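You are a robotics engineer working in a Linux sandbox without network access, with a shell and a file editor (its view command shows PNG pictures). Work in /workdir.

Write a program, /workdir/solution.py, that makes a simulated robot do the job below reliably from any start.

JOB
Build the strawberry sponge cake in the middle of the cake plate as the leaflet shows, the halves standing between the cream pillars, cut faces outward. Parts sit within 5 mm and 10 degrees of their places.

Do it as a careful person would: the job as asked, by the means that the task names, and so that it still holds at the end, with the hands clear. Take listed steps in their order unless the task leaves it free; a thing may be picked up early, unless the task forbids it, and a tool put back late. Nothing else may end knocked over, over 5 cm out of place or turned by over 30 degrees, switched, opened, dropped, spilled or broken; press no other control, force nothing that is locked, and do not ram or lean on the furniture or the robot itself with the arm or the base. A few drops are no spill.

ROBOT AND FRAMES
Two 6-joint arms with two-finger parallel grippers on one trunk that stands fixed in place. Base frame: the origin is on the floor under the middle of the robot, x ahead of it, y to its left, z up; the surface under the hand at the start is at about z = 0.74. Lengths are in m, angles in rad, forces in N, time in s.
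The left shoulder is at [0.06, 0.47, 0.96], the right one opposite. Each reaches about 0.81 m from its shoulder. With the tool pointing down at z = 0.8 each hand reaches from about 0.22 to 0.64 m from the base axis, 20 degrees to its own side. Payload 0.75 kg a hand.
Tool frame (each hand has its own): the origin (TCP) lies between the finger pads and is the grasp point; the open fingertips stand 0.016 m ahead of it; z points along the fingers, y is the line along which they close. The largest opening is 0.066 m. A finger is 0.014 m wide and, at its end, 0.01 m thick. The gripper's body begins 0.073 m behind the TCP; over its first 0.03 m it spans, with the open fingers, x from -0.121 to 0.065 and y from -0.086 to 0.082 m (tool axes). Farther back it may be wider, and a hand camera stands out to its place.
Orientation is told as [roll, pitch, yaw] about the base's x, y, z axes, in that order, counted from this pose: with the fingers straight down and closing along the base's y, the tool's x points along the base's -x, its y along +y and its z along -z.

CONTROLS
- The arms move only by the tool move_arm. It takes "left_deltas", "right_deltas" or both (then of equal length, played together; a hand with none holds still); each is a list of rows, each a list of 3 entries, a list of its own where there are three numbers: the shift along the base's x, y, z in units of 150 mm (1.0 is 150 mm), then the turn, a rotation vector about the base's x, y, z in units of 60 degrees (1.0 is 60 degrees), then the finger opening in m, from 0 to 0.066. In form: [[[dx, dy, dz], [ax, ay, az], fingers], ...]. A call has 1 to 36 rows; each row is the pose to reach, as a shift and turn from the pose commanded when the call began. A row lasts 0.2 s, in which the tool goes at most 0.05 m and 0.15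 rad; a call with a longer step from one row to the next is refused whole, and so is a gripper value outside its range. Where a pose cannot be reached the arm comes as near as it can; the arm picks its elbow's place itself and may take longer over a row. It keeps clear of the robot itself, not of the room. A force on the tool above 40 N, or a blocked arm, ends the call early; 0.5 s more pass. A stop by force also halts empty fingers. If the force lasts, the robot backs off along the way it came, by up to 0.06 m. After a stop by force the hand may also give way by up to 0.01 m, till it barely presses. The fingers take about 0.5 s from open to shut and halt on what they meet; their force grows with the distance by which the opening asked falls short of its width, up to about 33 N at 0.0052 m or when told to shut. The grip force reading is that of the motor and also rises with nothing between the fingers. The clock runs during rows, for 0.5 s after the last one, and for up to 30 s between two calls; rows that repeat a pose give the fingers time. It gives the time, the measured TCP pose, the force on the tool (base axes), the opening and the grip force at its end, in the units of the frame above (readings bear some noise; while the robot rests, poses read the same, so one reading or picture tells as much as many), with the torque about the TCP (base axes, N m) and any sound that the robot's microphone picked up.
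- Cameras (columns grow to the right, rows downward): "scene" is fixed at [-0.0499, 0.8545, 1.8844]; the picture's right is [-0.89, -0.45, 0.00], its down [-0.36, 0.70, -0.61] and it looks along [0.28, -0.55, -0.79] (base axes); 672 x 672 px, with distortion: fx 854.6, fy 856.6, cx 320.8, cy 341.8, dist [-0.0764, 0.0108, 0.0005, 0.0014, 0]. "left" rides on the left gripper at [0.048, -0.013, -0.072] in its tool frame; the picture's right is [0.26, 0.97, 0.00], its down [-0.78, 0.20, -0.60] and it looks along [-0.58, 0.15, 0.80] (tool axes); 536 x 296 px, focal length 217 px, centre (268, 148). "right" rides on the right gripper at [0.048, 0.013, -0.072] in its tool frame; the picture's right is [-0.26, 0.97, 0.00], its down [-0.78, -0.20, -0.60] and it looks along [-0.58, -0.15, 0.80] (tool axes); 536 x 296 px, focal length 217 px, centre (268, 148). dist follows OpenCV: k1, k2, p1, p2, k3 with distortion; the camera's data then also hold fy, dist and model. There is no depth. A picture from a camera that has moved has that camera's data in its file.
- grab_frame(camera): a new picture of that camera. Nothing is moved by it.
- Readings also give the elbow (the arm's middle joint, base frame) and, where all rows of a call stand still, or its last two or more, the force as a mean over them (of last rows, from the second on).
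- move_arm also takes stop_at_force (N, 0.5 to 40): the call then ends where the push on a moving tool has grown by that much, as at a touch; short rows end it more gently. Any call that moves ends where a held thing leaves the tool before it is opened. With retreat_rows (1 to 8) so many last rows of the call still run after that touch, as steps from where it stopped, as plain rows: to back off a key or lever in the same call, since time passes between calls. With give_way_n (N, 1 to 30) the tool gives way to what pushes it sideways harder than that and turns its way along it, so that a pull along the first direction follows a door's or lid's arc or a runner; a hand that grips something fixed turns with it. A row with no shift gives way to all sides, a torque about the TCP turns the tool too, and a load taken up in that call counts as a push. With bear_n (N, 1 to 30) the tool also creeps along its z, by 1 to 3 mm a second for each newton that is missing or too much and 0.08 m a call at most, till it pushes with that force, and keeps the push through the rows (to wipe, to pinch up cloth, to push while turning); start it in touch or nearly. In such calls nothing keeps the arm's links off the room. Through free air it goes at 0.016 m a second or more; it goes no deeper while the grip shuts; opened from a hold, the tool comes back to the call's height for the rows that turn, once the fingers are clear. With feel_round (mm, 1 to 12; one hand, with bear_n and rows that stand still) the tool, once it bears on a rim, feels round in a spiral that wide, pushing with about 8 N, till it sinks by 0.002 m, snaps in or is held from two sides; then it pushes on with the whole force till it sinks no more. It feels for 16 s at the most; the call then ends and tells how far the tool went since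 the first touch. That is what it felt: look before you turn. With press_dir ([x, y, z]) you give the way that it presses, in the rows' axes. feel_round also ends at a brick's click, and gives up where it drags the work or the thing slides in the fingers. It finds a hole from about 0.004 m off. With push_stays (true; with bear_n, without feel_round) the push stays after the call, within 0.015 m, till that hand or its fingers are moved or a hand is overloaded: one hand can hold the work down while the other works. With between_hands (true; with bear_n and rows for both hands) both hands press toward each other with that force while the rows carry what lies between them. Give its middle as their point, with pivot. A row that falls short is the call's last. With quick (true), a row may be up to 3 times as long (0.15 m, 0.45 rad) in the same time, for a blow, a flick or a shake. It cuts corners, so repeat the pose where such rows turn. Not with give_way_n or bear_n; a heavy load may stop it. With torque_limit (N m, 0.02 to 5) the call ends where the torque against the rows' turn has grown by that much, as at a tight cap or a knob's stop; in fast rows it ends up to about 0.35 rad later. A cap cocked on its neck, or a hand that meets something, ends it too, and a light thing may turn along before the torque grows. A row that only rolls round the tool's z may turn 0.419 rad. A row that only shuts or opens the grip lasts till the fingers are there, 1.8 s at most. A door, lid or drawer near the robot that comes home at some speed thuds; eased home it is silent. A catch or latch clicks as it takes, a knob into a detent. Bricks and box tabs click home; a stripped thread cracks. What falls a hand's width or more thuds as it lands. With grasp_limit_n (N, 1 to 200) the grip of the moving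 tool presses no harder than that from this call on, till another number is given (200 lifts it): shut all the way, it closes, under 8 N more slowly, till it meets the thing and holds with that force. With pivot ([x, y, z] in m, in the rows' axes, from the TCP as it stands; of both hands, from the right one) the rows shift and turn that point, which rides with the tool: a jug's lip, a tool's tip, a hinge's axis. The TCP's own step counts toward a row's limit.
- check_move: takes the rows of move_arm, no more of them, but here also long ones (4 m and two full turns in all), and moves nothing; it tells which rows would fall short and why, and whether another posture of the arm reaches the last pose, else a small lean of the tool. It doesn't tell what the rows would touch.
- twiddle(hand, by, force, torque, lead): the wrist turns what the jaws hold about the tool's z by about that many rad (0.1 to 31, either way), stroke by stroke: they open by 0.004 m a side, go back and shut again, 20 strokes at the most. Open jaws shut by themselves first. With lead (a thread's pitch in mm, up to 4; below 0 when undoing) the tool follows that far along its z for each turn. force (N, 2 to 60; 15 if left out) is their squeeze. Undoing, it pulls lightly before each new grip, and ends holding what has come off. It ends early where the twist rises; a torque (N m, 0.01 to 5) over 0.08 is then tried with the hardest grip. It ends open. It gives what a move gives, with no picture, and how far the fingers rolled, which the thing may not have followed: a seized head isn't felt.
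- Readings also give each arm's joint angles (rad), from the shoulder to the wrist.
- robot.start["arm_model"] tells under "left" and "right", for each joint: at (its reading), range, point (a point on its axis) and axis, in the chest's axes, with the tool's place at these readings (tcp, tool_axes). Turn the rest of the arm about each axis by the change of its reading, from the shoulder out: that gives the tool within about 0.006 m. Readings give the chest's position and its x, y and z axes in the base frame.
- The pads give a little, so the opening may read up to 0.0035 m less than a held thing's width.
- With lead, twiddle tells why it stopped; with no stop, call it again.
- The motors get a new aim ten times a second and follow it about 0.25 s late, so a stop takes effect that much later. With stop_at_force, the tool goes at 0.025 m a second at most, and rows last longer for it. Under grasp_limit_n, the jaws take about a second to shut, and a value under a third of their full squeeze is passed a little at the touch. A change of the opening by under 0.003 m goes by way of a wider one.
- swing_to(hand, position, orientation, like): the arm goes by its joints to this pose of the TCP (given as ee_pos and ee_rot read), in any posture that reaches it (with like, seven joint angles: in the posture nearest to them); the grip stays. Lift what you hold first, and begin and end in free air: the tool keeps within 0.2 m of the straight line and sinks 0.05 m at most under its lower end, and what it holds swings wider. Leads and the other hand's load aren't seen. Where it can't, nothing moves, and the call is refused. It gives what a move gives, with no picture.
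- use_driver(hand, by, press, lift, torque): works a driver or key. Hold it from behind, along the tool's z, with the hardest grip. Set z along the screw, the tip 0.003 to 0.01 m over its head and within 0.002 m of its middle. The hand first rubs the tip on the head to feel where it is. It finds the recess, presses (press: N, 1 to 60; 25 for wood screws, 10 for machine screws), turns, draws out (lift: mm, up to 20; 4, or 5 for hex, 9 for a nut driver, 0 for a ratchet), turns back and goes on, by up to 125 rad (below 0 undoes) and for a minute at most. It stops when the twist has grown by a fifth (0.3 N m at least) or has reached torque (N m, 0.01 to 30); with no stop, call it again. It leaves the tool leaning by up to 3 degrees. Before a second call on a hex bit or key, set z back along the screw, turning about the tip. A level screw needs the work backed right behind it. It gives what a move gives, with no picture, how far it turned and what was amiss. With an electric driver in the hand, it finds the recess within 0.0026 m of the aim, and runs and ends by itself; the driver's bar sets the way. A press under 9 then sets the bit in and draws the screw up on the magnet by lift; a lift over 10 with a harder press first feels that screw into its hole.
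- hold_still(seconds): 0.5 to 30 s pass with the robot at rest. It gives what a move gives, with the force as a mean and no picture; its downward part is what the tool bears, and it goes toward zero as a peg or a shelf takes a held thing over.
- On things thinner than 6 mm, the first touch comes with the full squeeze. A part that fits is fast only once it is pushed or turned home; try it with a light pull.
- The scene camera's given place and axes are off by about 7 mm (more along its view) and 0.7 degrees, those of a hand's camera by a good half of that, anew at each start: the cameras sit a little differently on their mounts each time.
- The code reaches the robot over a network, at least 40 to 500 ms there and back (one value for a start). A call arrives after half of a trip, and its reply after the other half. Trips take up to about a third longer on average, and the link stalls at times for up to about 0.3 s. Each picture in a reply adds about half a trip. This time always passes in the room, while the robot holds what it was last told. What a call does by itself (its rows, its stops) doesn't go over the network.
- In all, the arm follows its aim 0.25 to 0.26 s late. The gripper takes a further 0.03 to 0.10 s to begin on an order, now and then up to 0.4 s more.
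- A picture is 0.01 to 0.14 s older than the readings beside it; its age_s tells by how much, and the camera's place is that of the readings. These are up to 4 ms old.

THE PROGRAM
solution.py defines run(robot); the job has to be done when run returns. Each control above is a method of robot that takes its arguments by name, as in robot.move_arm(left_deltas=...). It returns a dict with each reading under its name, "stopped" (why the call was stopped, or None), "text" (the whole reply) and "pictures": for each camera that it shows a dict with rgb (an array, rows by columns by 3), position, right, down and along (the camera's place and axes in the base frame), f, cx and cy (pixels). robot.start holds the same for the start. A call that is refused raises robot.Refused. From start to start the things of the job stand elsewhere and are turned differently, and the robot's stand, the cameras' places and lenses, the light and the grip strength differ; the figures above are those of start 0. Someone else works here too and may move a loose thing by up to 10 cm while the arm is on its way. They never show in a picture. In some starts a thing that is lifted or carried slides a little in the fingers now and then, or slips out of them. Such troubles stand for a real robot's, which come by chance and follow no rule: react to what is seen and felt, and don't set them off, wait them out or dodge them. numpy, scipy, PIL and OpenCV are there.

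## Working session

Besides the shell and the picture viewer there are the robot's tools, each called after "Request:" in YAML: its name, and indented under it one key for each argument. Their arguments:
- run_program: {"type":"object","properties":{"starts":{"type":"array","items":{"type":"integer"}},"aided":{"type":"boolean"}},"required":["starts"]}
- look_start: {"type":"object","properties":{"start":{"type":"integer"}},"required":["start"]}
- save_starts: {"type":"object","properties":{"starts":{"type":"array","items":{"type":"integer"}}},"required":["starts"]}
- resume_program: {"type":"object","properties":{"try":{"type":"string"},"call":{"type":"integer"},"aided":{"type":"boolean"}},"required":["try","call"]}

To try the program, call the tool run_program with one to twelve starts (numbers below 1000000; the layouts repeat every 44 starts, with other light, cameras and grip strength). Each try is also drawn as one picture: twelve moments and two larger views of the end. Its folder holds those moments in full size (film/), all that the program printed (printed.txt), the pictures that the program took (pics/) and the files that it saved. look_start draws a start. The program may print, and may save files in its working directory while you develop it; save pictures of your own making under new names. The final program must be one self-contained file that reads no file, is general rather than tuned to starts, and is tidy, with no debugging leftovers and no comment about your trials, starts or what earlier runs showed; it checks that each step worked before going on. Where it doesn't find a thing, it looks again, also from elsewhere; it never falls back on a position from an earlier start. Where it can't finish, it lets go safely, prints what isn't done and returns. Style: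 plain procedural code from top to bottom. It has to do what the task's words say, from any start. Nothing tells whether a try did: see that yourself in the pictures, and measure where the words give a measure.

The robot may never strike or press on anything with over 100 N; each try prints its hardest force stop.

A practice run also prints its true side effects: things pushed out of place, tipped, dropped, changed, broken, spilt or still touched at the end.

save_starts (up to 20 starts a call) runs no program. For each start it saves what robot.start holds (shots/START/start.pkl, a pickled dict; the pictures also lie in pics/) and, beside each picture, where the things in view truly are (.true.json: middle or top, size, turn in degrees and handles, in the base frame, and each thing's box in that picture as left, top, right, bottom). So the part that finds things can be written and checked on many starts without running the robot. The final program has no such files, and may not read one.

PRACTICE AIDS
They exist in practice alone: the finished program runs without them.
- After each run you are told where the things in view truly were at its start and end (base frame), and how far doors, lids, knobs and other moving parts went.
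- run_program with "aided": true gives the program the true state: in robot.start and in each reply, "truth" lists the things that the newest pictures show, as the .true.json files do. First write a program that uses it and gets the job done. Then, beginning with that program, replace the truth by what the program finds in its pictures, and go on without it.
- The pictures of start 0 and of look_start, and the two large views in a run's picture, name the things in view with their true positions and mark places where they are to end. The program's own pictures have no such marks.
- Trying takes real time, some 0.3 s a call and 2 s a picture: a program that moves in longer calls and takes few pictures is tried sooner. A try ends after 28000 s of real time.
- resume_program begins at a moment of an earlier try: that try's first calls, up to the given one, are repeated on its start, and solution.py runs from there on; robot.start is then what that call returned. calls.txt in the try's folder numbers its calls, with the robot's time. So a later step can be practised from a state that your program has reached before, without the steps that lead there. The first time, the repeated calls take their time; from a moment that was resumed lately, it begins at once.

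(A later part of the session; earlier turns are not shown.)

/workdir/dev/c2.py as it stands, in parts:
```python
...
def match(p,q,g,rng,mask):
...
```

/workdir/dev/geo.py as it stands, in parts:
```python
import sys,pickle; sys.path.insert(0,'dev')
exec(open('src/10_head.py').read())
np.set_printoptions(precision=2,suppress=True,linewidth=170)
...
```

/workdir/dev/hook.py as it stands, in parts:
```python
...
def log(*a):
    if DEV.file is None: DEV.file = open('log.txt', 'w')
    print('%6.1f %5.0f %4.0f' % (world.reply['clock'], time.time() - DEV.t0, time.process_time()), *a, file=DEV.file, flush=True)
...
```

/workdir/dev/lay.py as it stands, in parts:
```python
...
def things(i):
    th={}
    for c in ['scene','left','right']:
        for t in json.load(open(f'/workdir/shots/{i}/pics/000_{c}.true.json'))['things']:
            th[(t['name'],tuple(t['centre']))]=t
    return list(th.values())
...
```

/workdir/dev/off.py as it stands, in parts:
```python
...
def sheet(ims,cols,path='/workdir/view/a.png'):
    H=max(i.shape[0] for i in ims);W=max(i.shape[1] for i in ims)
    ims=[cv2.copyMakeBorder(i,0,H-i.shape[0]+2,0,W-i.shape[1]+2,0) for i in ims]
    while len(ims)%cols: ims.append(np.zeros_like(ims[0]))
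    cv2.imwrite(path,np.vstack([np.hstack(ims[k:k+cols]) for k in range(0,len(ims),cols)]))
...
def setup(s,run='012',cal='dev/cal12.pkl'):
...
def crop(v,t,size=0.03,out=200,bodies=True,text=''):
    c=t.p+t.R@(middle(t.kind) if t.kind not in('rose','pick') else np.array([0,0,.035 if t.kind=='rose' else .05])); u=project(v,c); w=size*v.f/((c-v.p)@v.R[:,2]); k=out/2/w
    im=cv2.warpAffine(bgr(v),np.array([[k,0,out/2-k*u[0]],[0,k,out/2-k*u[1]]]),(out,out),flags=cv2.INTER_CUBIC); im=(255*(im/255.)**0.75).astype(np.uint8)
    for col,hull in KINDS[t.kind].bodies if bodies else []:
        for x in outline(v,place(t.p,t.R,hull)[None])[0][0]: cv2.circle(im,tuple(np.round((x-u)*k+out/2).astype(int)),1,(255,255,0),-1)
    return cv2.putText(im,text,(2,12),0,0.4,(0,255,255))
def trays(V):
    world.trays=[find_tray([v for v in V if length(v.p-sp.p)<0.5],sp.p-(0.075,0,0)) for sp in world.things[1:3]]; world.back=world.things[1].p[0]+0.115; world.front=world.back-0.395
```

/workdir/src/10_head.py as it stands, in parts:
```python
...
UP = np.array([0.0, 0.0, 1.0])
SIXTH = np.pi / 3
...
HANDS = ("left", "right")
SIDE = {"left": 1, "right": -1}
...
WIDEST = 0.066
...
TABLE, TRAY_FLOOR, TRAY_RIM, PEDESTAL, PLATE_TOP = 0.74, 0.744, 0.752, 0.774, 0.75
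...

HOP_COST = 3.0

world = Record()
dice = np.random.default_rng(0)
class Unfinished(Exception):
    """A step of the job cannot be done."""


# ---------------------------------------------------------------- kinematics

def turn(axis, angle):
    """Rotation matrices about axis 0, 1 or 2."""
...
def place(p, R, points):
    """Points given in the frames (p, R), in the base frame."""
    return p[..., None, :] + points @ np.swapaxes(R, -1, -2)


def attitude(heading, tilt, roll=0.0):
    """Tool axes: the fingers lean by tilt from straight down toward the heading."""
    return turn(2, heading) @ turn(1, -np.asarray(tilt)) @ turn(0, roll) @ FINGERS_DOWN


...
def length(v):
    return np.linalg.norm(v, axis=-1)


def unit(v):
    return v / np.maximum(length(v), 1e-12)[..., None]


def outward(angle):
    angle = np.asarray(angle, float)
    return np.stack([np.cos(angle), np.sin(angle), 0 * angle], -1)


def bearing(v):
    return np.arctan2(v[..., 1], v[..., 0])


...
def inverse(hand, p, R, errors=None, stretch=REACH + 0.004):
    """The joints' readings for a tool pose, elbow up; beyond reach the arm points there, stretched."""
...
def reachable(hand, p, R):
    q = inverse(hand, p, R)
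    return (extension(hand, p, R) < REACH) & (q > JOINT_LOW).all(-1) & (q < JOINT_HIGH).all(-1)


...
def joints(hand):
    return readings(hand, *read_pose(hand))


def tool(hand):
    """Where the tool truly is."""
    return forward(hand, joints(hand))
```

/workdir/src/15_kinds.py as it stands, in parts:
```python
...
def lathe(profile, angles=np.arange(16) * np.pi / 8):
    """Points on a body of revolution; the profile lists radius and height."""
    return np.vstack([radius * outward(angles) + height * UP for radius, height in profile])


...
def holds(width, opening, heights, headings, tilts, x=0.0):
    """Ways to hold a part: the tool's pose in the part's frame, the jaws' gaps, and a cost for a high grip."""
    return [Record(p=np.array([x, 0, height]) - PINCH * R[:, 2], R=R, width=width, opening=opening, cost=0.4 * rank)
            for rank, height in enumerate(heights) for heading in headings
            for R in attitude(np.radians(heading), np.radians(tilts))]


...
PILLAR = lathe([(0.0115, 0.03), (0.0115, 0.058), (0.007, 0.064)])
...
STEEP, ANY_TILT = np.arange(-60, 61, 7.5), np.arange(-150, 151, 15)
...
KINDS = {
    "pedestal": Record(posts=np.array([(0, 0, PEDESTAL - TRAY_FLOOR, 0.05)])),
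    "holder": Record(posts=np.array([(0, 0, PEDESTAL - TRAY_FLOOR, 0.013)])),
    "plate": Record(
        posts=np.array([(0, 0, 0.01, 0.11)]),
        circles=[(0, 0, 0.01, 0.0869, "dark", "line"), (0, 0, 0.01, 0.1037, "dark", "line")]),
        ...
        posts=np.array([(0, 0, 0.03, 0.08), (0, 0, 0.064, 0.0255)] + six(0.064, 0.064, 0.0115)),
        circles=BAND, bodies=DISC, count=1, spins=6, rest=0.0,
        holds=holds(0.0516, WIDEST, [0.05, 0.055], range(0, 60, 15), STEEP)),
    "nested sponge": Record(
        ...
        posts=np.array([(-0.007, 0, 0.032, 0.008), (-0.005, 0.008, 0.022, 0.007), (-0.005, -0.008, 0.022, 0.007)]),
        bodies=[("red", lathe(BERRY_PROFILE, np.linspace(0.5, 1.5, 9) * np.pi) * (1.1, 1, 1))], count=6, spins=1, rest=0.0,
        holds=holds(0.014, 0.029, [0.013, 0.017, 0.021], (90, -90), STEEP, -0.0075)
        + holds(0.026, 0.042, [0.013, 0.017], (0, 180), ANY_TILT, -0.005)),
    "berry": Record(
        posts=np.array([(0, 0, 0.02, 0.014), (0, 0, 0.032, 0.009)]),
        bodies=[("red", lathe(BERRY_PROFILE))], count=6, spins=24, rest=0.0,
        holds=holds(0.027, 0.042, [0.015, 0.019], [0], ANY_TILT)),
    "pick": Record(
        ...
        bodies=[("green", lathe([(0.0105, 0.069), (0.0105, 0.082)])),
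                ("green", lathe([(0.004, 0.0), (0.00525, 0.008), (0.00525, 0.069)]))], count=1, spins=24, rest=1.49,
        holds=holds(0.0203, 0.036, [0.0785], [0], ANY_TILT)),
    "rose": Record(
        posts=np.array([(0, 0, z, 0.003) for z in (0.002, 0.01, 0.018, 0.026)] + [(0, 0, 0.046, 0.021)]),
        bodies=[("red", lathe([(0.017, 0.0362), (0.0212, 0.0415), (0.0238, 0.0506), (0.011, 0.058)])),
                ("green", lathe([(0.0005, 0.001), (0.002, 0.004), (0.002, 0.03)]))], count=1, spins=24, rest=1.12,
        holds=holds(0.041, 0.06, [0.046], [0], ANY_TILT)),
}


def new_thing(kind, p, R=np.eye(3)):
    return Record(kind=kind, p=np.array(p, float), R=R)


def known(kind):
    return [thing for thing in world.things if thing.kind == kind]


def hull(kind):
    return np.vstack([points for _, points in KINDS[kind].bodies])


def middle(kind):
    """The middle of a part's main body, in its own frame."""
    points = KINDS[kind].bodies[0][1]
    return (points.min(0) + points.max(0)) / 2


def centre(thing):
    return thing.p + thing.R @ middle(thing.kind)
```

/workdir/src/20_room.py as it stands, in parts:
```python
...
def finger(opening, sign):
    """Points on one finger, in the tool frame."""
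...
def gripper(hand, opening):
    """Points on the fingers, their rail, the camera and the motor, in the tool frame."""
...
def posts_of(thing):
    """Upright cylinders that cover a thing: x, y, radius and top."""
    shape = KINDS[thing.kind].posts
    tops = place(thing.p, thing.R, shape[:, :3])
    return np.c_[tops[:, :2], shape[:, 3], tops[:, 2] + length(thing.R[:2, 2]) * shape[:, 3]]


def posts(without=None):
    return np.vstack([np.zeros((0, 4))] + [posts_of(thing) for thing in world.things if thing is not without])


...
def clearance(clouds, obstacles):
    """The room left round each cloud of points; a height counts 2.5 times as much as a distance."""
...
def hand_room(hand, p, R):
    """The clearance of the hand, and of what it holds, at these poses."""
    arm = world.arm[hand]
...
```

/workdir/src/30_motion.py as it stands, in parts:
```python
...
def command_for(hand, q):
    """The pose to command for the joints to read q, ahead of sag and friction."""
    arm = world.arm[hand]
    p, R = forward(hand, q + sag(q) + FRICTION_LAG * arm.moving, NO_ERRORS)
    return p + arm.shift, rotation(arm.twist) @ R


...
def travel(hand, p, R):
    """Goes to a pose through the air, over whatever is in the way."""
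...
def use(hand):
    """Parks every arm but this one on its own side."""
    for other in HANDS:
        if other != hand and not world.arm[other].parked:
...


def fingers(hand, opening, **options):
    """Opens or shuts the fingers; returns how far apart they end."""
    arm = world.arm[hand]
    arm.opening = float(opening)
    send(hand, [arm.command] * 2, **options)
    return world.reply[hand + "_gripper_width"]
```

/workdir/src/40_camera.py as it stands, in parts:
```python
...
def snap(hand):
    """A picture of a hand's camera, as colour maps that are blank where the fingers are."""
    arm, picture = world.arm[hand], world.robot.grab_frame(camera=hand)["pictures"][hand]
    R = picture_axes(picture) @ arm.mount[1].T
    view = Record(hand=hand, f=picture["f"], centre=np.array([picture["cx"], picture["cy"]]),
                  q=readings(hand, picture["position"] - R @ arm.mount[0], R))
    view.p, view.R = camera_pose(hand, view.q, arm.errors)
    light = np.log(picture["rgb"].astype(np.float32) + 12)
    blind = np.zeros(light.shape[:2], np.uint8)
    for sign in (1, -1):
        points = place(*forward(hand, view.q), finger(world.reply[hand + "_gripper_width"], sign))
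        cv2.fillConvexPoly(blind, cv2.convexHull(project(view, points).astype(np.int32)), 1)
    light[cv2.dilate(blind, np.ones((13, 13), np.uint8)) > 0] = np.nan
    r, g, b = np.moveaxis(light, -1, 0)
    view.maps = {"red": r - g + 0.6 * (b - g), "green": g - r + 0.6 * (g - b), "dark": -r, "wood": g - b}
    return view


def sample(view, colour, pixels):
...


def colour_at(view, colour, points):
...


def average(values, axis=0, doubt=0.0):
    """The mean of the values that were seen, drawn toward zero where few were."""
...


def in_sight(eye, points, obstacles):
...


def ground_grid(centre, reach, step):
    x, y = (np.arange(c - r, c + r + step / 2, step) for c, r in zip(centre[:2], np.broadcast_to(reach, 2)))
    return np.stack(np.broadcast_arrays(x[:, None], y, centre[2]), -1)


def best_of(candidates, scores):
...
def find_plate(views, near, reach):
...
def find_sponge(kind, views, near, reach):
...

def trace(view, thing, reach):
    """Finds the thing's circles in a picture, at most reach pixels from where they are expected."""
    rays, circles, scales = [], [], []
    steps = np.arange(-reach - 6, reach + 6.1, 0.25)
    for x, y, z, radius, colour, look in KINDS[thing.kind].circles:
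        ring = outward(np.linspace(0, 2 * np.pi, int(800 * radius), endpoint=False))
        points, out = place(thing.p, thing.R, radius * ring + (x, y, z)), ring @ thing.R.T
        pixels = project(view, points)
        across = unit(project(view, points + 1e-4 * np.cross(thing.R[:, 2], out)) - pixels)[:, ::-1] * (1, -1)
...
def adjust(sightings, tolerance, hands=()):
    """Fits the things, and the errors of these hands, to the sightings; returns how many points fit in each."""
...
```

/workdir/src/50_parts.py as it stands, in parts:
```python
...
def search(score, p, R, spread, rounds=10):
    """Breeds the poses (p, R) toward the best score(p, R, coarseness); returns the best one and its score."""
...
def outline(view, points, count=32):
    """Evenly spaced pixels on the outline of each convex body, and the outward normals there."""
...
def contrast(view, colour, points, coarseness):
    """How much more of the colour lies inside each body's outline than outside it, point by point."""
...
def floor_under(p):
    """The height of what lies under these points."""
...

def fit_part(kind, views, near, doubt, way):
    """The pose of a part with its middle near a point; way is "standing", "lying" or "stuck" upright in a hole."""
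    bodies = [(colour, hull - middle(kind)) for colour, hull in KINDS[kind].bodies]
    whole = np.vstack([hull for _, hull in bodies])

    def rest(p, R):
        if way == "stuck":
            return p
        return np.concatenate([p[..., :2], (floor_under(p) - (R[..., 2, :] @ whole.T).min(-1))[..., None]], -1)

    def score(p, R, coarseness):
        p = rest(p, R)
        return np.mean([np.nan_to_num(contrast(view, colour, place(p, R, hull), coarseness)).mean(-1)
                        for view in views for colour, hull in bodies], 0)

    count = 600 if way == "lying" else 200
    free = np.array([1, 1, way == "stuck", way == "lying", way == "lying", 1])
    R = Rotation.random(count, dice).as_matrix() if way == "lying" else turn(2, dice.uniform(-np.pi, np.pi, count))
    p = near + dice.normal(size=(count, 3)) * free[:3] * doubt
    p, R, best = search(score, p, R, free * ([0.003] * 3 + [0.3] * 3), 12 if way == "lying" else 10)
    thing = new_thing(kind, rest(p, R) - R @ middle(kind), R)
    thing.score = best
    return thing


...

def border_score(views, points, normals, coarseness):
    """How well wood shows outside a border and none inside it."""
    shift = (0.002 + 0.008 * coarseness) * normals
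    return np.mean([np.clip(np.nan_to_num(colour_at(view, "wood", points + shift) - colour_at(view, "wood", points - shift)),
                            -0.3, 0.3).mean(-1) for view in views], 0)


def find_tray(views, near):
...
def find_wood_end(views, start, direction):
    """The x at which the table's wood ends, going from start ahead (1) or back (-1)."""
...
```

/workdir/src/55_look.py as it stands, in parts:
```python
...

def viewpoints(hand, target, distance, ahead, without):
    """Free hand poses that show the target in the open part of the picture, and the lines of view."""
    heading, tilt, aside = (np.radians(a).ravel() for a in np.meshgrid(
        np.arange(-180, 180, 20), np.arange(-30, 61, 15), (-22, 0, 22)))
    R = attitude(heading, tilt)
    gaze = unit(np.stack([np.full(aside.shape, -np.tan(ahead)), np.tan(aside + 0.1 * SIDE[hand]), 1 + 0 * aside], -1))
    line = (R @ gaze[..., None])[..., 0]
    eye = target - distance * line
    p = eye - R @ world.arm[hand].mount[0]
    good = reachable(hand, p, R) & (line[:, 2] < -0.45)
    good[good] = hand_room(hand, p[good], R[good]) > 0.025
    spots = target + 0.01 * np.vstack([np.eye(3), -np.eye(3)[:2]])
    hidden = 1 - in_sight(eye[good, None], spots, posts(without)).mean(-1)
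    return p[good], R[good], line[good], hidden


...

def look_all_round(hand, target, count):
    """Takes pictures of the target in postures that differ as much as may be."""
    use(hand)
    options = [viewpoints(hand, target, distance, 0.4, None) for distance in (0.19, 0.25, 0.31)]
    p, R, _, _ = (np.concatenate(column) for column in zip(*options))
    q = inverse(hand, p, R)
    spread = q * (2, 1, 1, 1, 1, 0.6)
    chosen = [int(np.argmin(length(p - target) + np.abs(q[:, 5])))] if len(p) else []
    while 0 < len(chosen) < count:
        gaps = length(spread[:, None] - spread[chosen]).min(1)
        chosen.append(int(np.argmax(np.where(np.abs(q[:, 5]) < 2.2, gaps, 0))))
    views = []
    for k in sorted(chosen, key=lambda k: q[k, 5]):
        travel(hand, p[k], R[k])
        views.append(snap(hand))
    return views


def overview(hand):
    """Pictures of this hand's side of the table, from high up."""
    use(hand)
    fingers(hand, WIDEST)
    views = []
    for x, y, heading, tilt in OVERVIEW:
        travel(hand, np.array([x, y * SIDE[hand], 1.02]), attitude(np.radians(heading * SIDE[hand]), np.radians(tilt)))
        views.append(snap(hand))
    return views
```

```bash
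cd /workdir && python3 - <<'EOF'
import re
def sub(path, old, new, count=1):
    s=open(path).read(); assert old in s,(path,old); open(path,'w').write(s.replace(old,new,count))
sub('src/15_kinds.py','holds(0.0203, 0.036, [0.0785], [0], ANY_TILT)','holds(0.0203, 0.036, [0.08], [0], ANY_TILT)')
sub('src/15_kinds.py','''def new_thing(kind, p, R=np.eye(3)):
    return Record(kind=kind, p=np.array(p, float), R=R)
''','''def new_thing(kind, p, R=np.eye(3)):
    return Record(kind=kind, p=np.array(p, float), R=R, seen_by=None, hops=0)


def forget(thing):
    world.things = [other for other in world.things if other is not thing]
''')
sub('src/10_head.py','''# ---------------------------------------------------------------- kinematics''','''class Lost(Exception):
    """A part is not where it should be."""


# ---------------------------------------------------------------- kinematics''')
sub('src/10_head.py','''    """A step of the job cannot be done."""


class''','''    """A step of the job cannot be done."""


class''')
sub('src/20_room.py','''    arm = world.arm[hand]
    return clearance(place(p, R, np.vstack([gripper(hand, arm.opening), arm.load])), posts())''','''    points = np.vstack([gripper(hand, gap(hand)), world.arm[hand].load])
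    return clearance(place(p, R, points), posts())''')
sub('src/10_head.py','''def tool(hand):''','''def gap(hand):
    return world.reply[hand + "_gripper_width"]


def tool(hand):''')
sub('src/30_motion.py','''    return world.reply[hand + "_gripper_width"]''','''    return gap(hand)''')
sub('src/40_camera.py','''finger(world.reply[hand + "_gripper_width"], sign)''','''finger(gap(hand), sign)''')
sub('src/40_camera.py','''def ground_grid(centre, reach, step):
    x, y = (np.arange(c - r, c + r + step / 2, step) for c, r in zip(centre[:2], np.broadcast_to(reach, 2)))
    return np.stack(np.broadcast_arrays(x[:, None], y, centre[2]), -1)''','''def ground_grid(around, reach, step):
    x, y = (np.arange(c - r, c + r + step / 2, step) for c, r in zip(around[:2], np.broadcast_to(reach, 2)))
    return np.stack(np.broadcast_arrays(x[:, None], y, around[2]), -1)''')
sub('src/40_camera.py','''def trace(view''','''def nest_score(view, sponge, yaws):
    rings = np.vstack([lathe([(radius, z)]) + (x, y, 0) for x, y, z, radius, _, _ in KINDS[sponge.kind].circles[2:]])
    return np.clip(colour_at(view, "red", place(sponge.p, turn(2, yaws), rings)), 0, 0.4)


def pillar_score(view, sponge, yaws):
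    feet = sponge.p + 0.064 * outward(yaws[:, None] + np.arange(6) * SIXTH)
    pixels, normals = outline(view, feet.reshape(-1, 1, 3) + PILLAR, 48)
    step = sample(view, "dark", pixels + 1.2 * normals) - sample(view, "dark", pixels - 1.2 * normals)
    return np.minimum(np.abs(step), 0.25).reshape(len(yaws), -1)


def find_yaw(views, sponge):
    """Turns the sponge's record by the least angle that matches its pillars or nests to the pictures."""
    yaws = bearing(sponge.R[:, 0]) + np.radians(np.arange(-30, 30, 0.5))
    score = pillar_score if sponge.kind == "pillared sponge" else nest_score
    scores = average(np.hstack([score(view, sponge, yaws) for view in views]), 1)
    sponge.R = turn(2, yaws[gaussian_filter1d(scores, 2, mode="wrap").argmax()])


def trace(view''')

s=open('src/50_parts.py').read()
a,b=s.index('def fit_part'),s.index('def border_score')
s=s[:a]+'''def match(kind, views, p, R, coarseness=0.0):
    """How well the pictures show a part with its middle at each of these poses."""
    return np.mean([average(contrast(view, colour, place(p, R, points - middle(kind)), coarseness), -1, doubt=4)
                    for view in views for colour, points in KINDS[kind].bodies], 0)


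def fit_part(kind, views, near, doubt, way):
    """The pose of a part with its middle near a point; way is "standing", "lying" or "stuck" upright in a hole."""
    points = hull(kind) - middle(kind)

    def above_floor(p, R):
        return p[..., 2] + (R[..., 2, :] @ points.T).min(-1) - floor_under(p)

    def rest(p, R):
        return p - above_floor(p, R)[..., None] * UP if way == "standing" else p

    def score(p, R, coarseness):
        afloat = np.maximum(0, np.abs(above_floor(p, R)) - 0.005) * (way == "lying")
        return match(kind, views, rest(p, R), R, coarseness) - 20 * afloat

    count = 600 if way == "lying" else 200
    free = np.array([1, 1, way != "standing", way == "lying", way == "lying", 1])
    R = Rotation.random(count, dice).as_matrix() if way == "lying" else turn(2, dice.uniform(-np.pi, np.pi, count))
    p = near + dice.normal(size=(count, 3)) * free[:3] * doubt
    if way == "lying":
        p -= above_floor(p, R)[:, None] * UP
    p, R, best = search(score, p, R, free * ([0.003] * 3 + [0.3] * 3), 12 if way == "lying" else 10)
    p = rest(p, R)
    if KINDS[kind].spins > 1:
        R = turn(2, bearing(R[:, 2])) @ turn(1, np.arccos(min(1, R[2, 2])))
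    thing = new_thing(kind, p - R @ middle(kind), R)
    thing.score = best
    return thing


def colour_spots(views, colour, height):
    """Points at a height over the table where all pictures agree on a strong colour, the largest spots first."""
    grid = ground_grid(np.array([world.back - 0.2, 0, 0]), (0.2, 0.72), 0.003)
    grid[..., 2] = floor_under(grid) + height
    sponges = np.array([posts_of(thing)[0] for thing in world.things if "sponge" in thing.kind]).reshape(-1, 4)
    votes = []
    for view in views:
        strength = np.clip((colour_at(view, colour, grid) - 0.25) / 0.3, 0, 1)
        strength[length(grid - view.p) > 0.6] = np.nan
        seen = np.isfinite(strength)
        strength[seen] = np.where(in_sight(view.p, grid[seen], sponges), strength[seen], np.nan)
        votes.append(strength)
    agreed = (average(votes, doubt=0.45) > 0.72) & (grid[..., 0] > world.front)
    size = cv2.GaussianBlur(agreed.astype(np.float32), (0, 0), 2)
    spots = []
    while size.max() > 0.2:
        spots.append(best_of(grid, size)[0])
        size[length((grid - spots[-1])[..., :2]) < 0.024] = 0
    return spots


def best_views(views, point, count):
    """The nearest pictures that show the point."""
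    ring = point + 0.015 * outward(np.arange(6) * SIXTH)
    tall = np.array([post for post in posts() if post[2] > 0.07]).reshape(-1, 4)
    shown = [view for view in views
             if (np.isfinite(colour_at(view, "red", ring)) & in_sight(view.p, ring, tall)).mean() > 0.8]
    return sorted(shown, key=lambda view: length(view.p - point))[:count]


'''+s[b:]
open('src/50_parts.py','w').write(s)

s=open('src/55_look.py').read()
a,b=s.index('def viewpoints'),s.index('def look_all_round')
s=s[:a]+'''def viewpoints(hand, target, distance, aims, without):
    """Free hand poses that put the target at one of the aims in the picture, the lines of view, and how hidden it is."""
    shift, axes = world.arm[hand].mount
    heading, tilt, aim = (a.ravel() for a in np.meshgrid(np.arange(-180, 180, 20), np.arange(-30, 61, 15), range(len(aims))))
    R = attitude(np.radians(heading), np.radians(tilt))
    gaze = unit(np.c_[np.array(aims) * (SIDE[hand], 1), np.ones(len(aims))]) @ axes.T
    line = (R @ gaze[aim, :, None])[..., 0]
    eye = target - distance * line
    p = eye - R @ shift
    good = reachable(hand, p, R) & (line[:, 2] < -0.45)
    good[good] = hand_room(hand, p[good], R[good]) > 0.025
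    spots = target + 0.01 * np.vstack([np.eye(3), -np.eye(3)[:2]])
    hidden = 1 - in_sight(eye[good, None], spots, posts(without)).mean(-1)
    return p[good], R[good], line[good], hidden


def look(hand, target, distance, aims, steepness, without=None, count=2):
    """Takes pictures of the target from different sides, with as little travel as may be."""
    use(hand)
    stretches = np.array([1, 1.3, 1.7, 2.2])
    options = [viewpoints(hand, target, distance * stretch, aims, without) for stretch in stretches]
    p, R, line, hidden = (np.concatenate(column) for column in zip(*options))
    if not len(p):
        raise Unfinished("the %s hand cannot look at %s" % (hand, target.round(2)))
    farther = np.repeat(stretches, [len(option[0]) for option in options])
    views = []
    for _ in range(count):
        cost = (0.6 * np.abs(inverse(hand, p, R) - joints(hand)).max(-1) + 2.5 * np.abs(line[:, 2] + steepness)
                + 3 * hidden + 2 * farther + 0.2 * dice.random(len(p)))
        for view in views:
            cost += 10 * np.maximum(0, 0.55 - length(line - unit(target - view.p)))
        travel(hand, p[cost.argmin()], R[cost.argmin()])
        views.append(snap(hand))
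    return views


'''+s[b:]
s=s.replace("viewpoints(hand, target, distance, 0.4, None)","viewpoints(hand, target, distance, WIDE_AIMS, None)")
s=s.replace('''def overview(hand):
    """Pictures of this hand's side of the table, from high up."""''','''def overview(hand, askew=0.0):
    """Pictures of this hand's side of the table, from high up; askew turns the hand for a fresh look."""''')
s=s.replace("attitude(np.radians(heading * SIDE[hand]), np.radians(tilt)))","attitude(np.radians(heading * SIDE[hand]) + askew, np.radians(tilt)))")
open('src/55_look.py','w').write(s)
sub('src/10_head.py','HOP_COST = 3.0\n','''# Where in the left camera's picture a thing is best shown, clear of the fingers, in focal lengths from its centre.
CLOSE_AIMS = [(-0.31, -0.44), (0.05, -0.42), (0.42, -0.37)]
WIDE_AIMS = [(-0.3, -0.33), (0.03, -0.27), (0.36, -0.25)]

HOP_COST = 3.0
''')
EOF
cat > src/57_find.py <<'EOF'


# ---------------------------------------------------------------- knowing where things are

def the(kind):
    return known(kind)[0]


def calibrate(views, plates):
    """Finds each arm's errors from the plate's rings in pictures from many sides."""
    sightings = []
    for view in views:
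        seen, score = find_plate([view], plates[view.hand].p, 0.03)
        if score > 0.003:
            sightings.append(trace(view, seen, 6))
    if min(sum(s.view.hand == hand for s in sightings) for hand in HANDS) < 4:
        raise Lost("the plate")
    plate = new_thing("plate", np.median([s.thing.p for s in sightings], 0))
    for sighting in sightings:
        sighting.thing = plate
    adjust(sightings, 20, HANDS)
    adjust(sightings, 2, HANDS)
    adjust([trace(view, plate, 4) for view in views], 1, HANDS)
    return plate


def survey(askew):
    """Finds the plate, the sponges and the trays, and calibrates both arms on them; returns the pictures."""
    views, plates, sponges = [], {}, {"right": "nested sponge", "left": "pillared sponge"}
    usual = {hand: np.array([0.58, 0.32 * SIDE[hand], PEDESTAL]) for hand in HANDS}
    world.things, world.trays = [], []
    for hand, kind in sponges.items():
        own = overview(hand, askew)
        plates[hand], _ = find_plate(own, np.array([0.5, 0, 0]), 0.24)
        sponge, score = find_sponge(kind, own, usual[hand], 0.18)
        if score < 0.03:
            raise Lost("the " + kind)
        world.things.append(sponge)
        world.back = sponge.p[0] + 0.09
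        own += look_all_round(hand, plates[hand].p + 0.01 * UP, 4)
        views += own + look(hand, centre(sponge), 0.22, WIDE_AIMS[1:2], 0.82, sponge)
    world.things = [calibrate(views, plates)]
    for hand, kind in sponges.items():
        own = [view for view in views if view.hand == hand]
        world.things.append(find_sponge(kind, own, usual[hand], 0.18)[0])
        find_yaw(own[-2:], the(kind))
    for reach in (5, 3, 2):
        counts = adjust([trace(view, thing, reach) for view in views for thing in world.things], reach / 4, HANDS)
    if counts.reshape(len(views), -1).sum(0).min() < 60:
        raise Lost("the plate or a sponge")
    for hand, kind in sponges.items():
        sponge = the(kind)
        tray = find_tray([view for view in views if length(view.p - sponge.p) < 0.5], sponge.p - (0.075, 0, 0))
        world.trays.append(tray)
        for fixture, x, y in (("pedestal", 0.075, 0), ("holder", -0.026, -0.099 * SIDE[hand])):
            world.things.append(new_thing(fixture, np.r_[(tray.p + tray.R @ (x, y, 0))[:2], TRAY_FLOOR]))
    between = np.mean([tray.p for tray in world.trays], 0)
    world.back, world.front = find_wood_end(views, between, 1), find_wood_end(views, between, -1)
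    return views


def on_cake(thing):
    return length((centre(thing) - the("plate").p)[:2]) < 0.08 and centre(thing)[2] > PLATE_TOP + 0.03


def missing(kind):
    return KINDS[kind].count - len(known(kind))


def add_parts(views, spots, kinds, way):
    """Takes the spots that look most like a missing part for such parts; returns the other spots."""
    fits = [(fit_part(kind, best_views(views, spot, 3), spot, 0.004, way), spot)
            for spot in spots for kind in kinds if missing(kind)]
    for part, spot in sorted(fits, key=lambda fit: -fit[0].score):
        if missing(part.kind) and part.score > KINDS[part.kind].sure and any(spot is other for other in spots):
            world.things.append(part)
            spots = [other for other in spots if other is not spot and length(other - centre(part)) > 0.022]
    return spots


def take_stock(views):
    """Finds anew all small parts that are not on the cake."""
    world.things = [thing for thing in world.things if thing.kind not in SMALL or on_cake(thing)]
    taken = [centre(thing) for thing in world.things if thing.kind in SMALL]
    red, green = ([spot for spot in colour_spots(views, colour, height)
                   if best_views(views, spot, 1) and all(length((spot - p)[:2]) > 0.02 for p in taken)]
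                  for colour, height in (("red", 0.014), ("green", 0.008)))
    red = add_parts(views, red, ("half", "berry"), "standing")
    red = add_parts(views, red, ("rose",), "lying")
    add_parts(views, red, ("half", "berry"), "lying")
    heads = [holder.p + 0.0775 * UP for holder in known("holder")]
    add_parts(views, [head for head in heads if best_views(views, head, 1)], ("pick",), "stuck")
    add_parts(views, green, ("pick",), "lying")


def search_table(kind):
    """Looks over the whole table, from new sides each time, till all parts of this kind are known."""
    for _ in range(4):
        if not missing(kind):
            return
        first, askew = ("left" if world.arm["right"].parked else "right"), dice.uniform(-0.6, 0.6)
        views = [view for hand in sorted(HANDS, key=lambda hand: hand != first) for view in overview(hand, askew)]
        for sponge in ("pillared sponge", "nested sponge"):
            if missing(sponge):
                whole_table = np.array([(world.front + world.back) / 2, 0, TRAY_FLOOR])
                found, score = find_sponge(sponge, views, whole_table, (0.16, 0.6))
                world.things += [found] * bool(score > 0.03)
        take_stock(views)
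    if missing(kind):
        raise Unfinished("a %s cannot be found" % kind)


def sight_round(hand, things):
    """Measures the plate or sponges afresh, in two pictures; what stands on them goes along."""
    use(hand)
    fingers(hand, WIDEST)
    views = look(hand, things[-1].p + 0.015 * UP, 0.22, WIDE_AIMS[1:2], 0.8, things[-1])
    before = [(thing.p, thing.R) for thing in things]
    for reach in (7, 4, 2):
        for thing in things:
            if "sponge" in thing.kind and not any(other.p[2] > thing.p[2] for other in things):
                find_yaw(views, thing)
        counts = adjust([trace(view, thing, reach) for thing in things for view in views], reach / 4)
    log("sight", hand, [(t.kind, (t.p - b[0]) * 1e3) for t, b in zip(things, before)], counts)
    for thing in things:
        thing.seen_by = hand


def examine(hand, thing):
    """Measures a small part in two close pictures."""
    kind, near = thing.kind, centre(thing)
    use(hand)
    if kind == "rose":
        fingers(hand, WIDEST)
    views = look(hand, near, 0.15, WIDE_AIMS if kind == "rose" else CLOSE_AIMS, 0.95, thing)
    upright = thing.R[2, 2] > 0.98
    found = fit_part(kind, views, near, 0.004, "lying" if not upright else "stuck" if KINDS[kind].rest else "standing")
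    if found.score < KINDS[kind].sure + 0.1:
        other = fit_part(kind, views, near, 0.008, "lying" if upright or KINDS[kind].rest else "standing")
        found = other if other.score > found.score + 0.05 else found
    log("examine", hand, kind, "%.2f" % found.score, (centre(found) - near) * 1e3, "tilt %.0f" % np.degrees(np.arccos(min(1, found.R[2, 2]))))
    if found.score < KINDS[kind].sure:
        forget(thing)
        raise Lost("a " + kind)
    thing.p, thing.R, thing.seen_by, thing.views = found.p, found.R, hand, views
EOF
python3 - <<'EOF'
def sub(path, old, new, count=1):
    s=open(path).read(); assert old in s,(path,old); open(path,'w').write(s.replace(old,new,count))
p='/workdir/src/15_kinds.py'
sub(p,"count=6, spins=1, rest=0.0,\n","count=6, spins=1, rest=0.0,\n        sure=0.4, sunk=0.0,\n")
sub(p,"count=6, spins=24, rest=0.0,\n","count=6, spins=24, rest=0.0, sure=0.4, sunk=0.0,\n")
sub(p,"count=1, spins=24, rest=1.49,\n","count=1, spins=24, rest=1.49,\n        sure=0.15, sunk=0.069,\n")
sub(p,"count=1, spins=24, rest=1.12,\n","count=1, spins=24, rest=1.12,\n        sure=0.25, sunk=0.031,\n")
sub(p,"count=1, spins=6, rest=0.0,\n","count=1, spins=6, rest=0.0, sunk=0.0,\n",2)
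sub(p,"\n\ndef new_thing",'SMALL = ("half", "berry", "pick", "rose")\n\n\ndef new_thing')
EOF
cat > /tmp/t20.py <<'EOF'
exec(open('/workdir/dev/off.py').read())
for s in map(int,sys.argv[1:]):
    D,T,A=setup(s); V=[v for v in A if v.tag in('over','round','pillared sponge','nested sponge')]; t0=time.time()
    trays(V)
    for tray in world.trays:
        for fixture, x, y in (("pedestal", 0.075, 0), ("holder", -0.026, -0.099 * np.sign(tray.p[1]))):
            world.things.append(new_thing(fixture, np.r_[(tray.p + tray.R @ (x, y, 0))[:2], TRAY_FLOOR]))
    between = np.mean([tray.p for tray in world.trays], 0)
    world.back, world.front = find_wood_end(V, between, 1), find_wood_end(V, between, -1)
    t1=time.time(); take_stock(V); o=''
    for t in world.things:
        if t.kind in SMALL:
            G=[g for g in T if g['kind']==t.kind]; d=min([length((g['c']-centre(t))[:2]) for g in G]+[9])
            o+=' %s%.2f/%.0f'%(t.kind[0],t.score,d*1e3)+('(t%.0f)'%np.degrees(np.arccos(min(1,t.R[2,2]))) if t.R[2,2]<.99 else '')
    print(s,[missing(k) for k in SMALL],o,'back %.3f front %.3f'%(world.back-world.things[1].p[0],world.front-world.things[1].p[0]),'%.0f+%.0fs'%(t1-t0,time.time()-t1),flush=True)
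EOF
(python3 /tmp/t20.py 0 3 7 8 12 14 > /tmp/a.txt 2>&1 &); python3 /tmp/t20.py 15 17 18 25 28 29 > /tmp/b.txt 2>&1; sleep 8; cat /tmp/a.txt /tmp/b.txt
```

```text
0 [0, 0, 0, 0]  h0.76/2 b0.75/0 b0.73/0 b0.72/1 h0.71/1 h0.71/1 b0.69/0 b0.68/0 b0.67/0 h0.62/1 h0.61/1 h0.54/1 r0.40/9000(t66) p0.45/1 back 0.109 front -0.283 1+12s
3 [1, 0, 0, 0]  b0.77/0 b0.75/0 b0.75/1 h0.75/0 b0.73/0 b0.72/0 h0.69/1 h0.65/0 h0.63/1 h0.63/1 b0.43/0 r0.28/9000(t153) p0.43/1 back 0.112 front -0.280 1+8s
7 [0, 0, 0, 0]  b0.79/1 b0.77/1 b0.76/1 b0.76/2 b0.75/1 h0.74/1 h0.66/1 h0.62/2 h0.61/2 b0.60/2 h0.60/1 h0.56/1 r0.41/16(t89) p0.41/1 back 0.130 front -0.270 1+8s
8 [0, 0, 0, 0]  h0.76/1 h0.73/0 b0.71/1 h0.70/0 h0.70/1 b0.70/1 b0.68/1 b0.68/1 b0.67/1 b0.67/1 h0.62/0 h0.61/1 r0.44/15(t65) p0.40/1 back 0.110 front -0.282 1+8s
12 [0, 0, 0, 0]  b0.78/1 b0.77/1 h0.77/0 b0.77/1 b0.76/0 h0.75/0 b0.75/0 b0.73/0 h0.71/2 h0.70/0 h0.66/0 h0.57/0 r0.40/9000(t65) p0.44/0 back 0.118 front -0.282 1+7s
14 [0, 0, 0, 0]  b0.75/1 b0.75/1 b0.75/1 h0.74/0 b0.73/1 b0.72/1 b0.70/1 h0.68/0 h0.68/1 h0.66/1 h0.65/1 h0.65/0 r0.46/9000(t64) p0.39/1 back 0.108 front -0.284 0+8s
15 [0, 0, 0, 0]  b0.78/1 b0.77/1 b0.77/1 h0.75/0 b0.75/0 b0.72/0 b0.72/0 h0.72/0 h0.72/1 h0.71/1 h0.70/1 h0.53/1 r0.48/18(t86) p0.44/1 back 0.123 front -0.273 1+8s
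17 [0, 0, 0, 0]  b0.78/1 b0.78/0 b0.77/1 b0.77/1 b0.76/1 h0.75/0 b0.75/1 h0.72/0 h0.70/1 h0.70/0 h0.69/0 h0.66/1 r0.52/17(t62) p0.44/1 back 0.120 front -0.272 1+8s
18 [1, 0, 0, 0]  b0.76/1 b0.76/1 b0.75/1 b0.74/1 b0.72/1 h0.72/1 h0.71/1 b0.70/1 h0.64/0 h0.64/1 h0.60/0 r0.54/16(t63) p0.42/1 back 0.133 front -0.263 1+8s
25 [0, 0, 0, 0]  b0.77/0 b0.76/0 b0.75/0 b0.75/0 b0.75/0 b0.73/0 h0.73/0 h0.73/1 h0.71/1 h0.70/0 h0.68/1 h0.63/1 r0.53/9(t149) p0.46/1 back 0.109 front -0.287 1+8s
28 [0, 0, 0, 0]  h0.77/1 b0.77/0 b0.77/0 b0.76/0 h0.76/1 b0.75/0 h0.73/1 b0.72/1 h0.70/1 h0.68/0 b0.65/1 h0.60/0 r0.51/9000(t151) p0.44/0 back 0.108 front -0.288 1+9s
29 [0, 0, 0, 0]  b0.77/1 b0.77/1 b0.75/1 h0.74/0 b0.74/1 b0.73/1 b0.70/1 h0.68/1 h0.66/1 h0.63/0 h0.61/1 h0.59/1 r0.44/14(t49) p0.38/0 back 0.106 front -0.286 1+7s
```

```bash
cd /workdir && cat > /tmp/t21.py <<'EOF'
exec(open('/workdir/dev/off.py').read())
ims=[]
for s in (3,18):
    D,T,A=setup(s); V=[v for v in A if v.tag in('over','round','pillared sponge','nested sponge')]; t0=time.time()
    trays(V)
    for tray in world.trays:
        for fixture, x, y in (("pedestal", 0.075, 0), ("holder", -0.026, -0.099 * np.sign(tray.p[1]))):
            world.things.append(new_thing(fixture, np.r_[(tray.p + tray.R @ (x, y, 0))[:2], TRAY_FLOOR]))
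    spots=colour_spots(V,'red',0.014); print(len(spots))
    for g in T:
        if g['kind'] in('half','berry'):
            sp=min(spots,key=lambda p:length((p-g['c'])[:2])); W=best_views(V,sp,3)
            f=fit_part(g['kind'],W,sp,0.004,'standing') if W else None
            if f is None or f.score<0.55:
                print(s,g['kind'],g['c'],length((sp-g['c'])[:2]),len(W),f and [match(f.kind,[w],centre(f)[None],f.R[None]) for w in W])
                ims+=[crop(w,f or new_thing('half',g['c']-0.016*UP),0.05) for w in best_views(V,g['c'],4)]
sheet(ims,4)
EOF
python3 /tmp/t21.py
```

```text
14
3 berry [ 0.42 -0.25  0.76] 0.004734120468619939 3 [array([0.54]), array([0.52]), array([0.23])]
13
```

View /workdir/view/a.png

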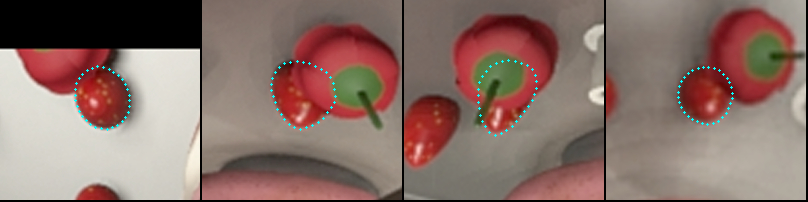

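```bash
cd /workdir && cat > /tmp/t21.py <<'EOF'
exec(open('/workdir/dev/off.py').read())
sys.path.insert(0,'dev'); import lay
ims=[]
for s in (3,18):
    D,T,A=setup(s); V=[v for v in A if v.tag in('over','round','pillared sponge','nested sponge')]; t0=time.time()
    trays(V)
    for tray in world.trays:
        for fixture, x, y in (("pedestal", 0.075, 0), ("holder", -0.026, -0.099 * np.sign(tray.p[1]))):
            world.things.append(new_thing(fixture, np.r_[(tray.p + tray.R @ (x, y, 0))[:2], TRAY_FLOOR]))
    between = np.mean([tray.p for tray in world.trays], 0)
    world.back, world.front = find_wood_end(V, between, 1), find_wood_end(V, between, -1)
    spots=colour_spots(V,'red',0.014); print(len(spots), world.front, world.back)
    take_stock(V)
    for g in [g for g in T if g['kind']=='half']:
        if min(length((centre(t)-g['c'])[:2]) for t in known('half'))>0.01:
            sp=min(spots,key=lambda p:length((p-g['c'])[:2])); print(s,g['c'],sp,[ (t.kind,centre(t)) for t in world.things if t.kind in SMALL and length(centre(t)-sp)<0.04])
            ims+=[crop(w,new_thing('half',g['c']-0.016*UP),0.05) for w in best_views(V,g['c'],4)]
sheet(ims,4)
EOF
python3 /tmp/t21.py
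```

```text
14 0.252910816237575 0.644910816237575
3 [0.26 0.47 0.76] [0.33 0.32 0.76] [('half', array([0.33, 0.33, 0.76]))]
13 0.20263650708945308 0.5986365070894533
18 [0.44 0.4  0.76] [0.38 0.4  0.76] [('half', array([0.38, 0.4 , 0.76]))]
```

```bash
cd /workdir && cat > /tmp/t21.py <<'EOF'
exec(open('/workdir/dev/off.py').read())
ims=[]
for s,c in ((3,(0.26,0.47)),(18,(0.44,0.4))):
    D,T,A=setup(s); V=[v for v in A if v.tag in('over','round','pillared sponge','nested sponge')]; t0=time.time()
    trays(V)
    g=min([g for g in T if g['kind']=='half'],key=lambda g:length(g['c'][:2]-c)); p=g['c']-0.002*UP
    sponges = np.array([posts_of(thing)[0] for thing in world.things if "sponge" in thing.kind])
    print(s,g['c'],[(round(float(colour_at(v,'red',p[None])[0]),2),bool(in_sight(v.p,p[None],sponges)[0]),round(float(length(v.p-p)),2)) for v in V if np.isfinite(colour_at(v,'red',p[None])[0])])
    ims+=[crop(w,new_thing('half',g['c']-0.016*UP),0.05,150) for w in [v for v in V if np.isfinite(colour_at(v,'red',p[None])[0]) and length(v.p-p)<0.6][:8]]
sheet(ims,8)
EOF
python3 /tmp/t21.py
```

```text
3 [0.26 0.47 0.76] [(0.78, True, 0.4), (0.72, True, 0.73)]
18 [0.44 0.4  0.76] [(0.21, True, 0.58), (0.84, True, 0.41), (0.52, True, 0.49), (0.0, True, 0.44), (0.09, False, 0.66)]
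```

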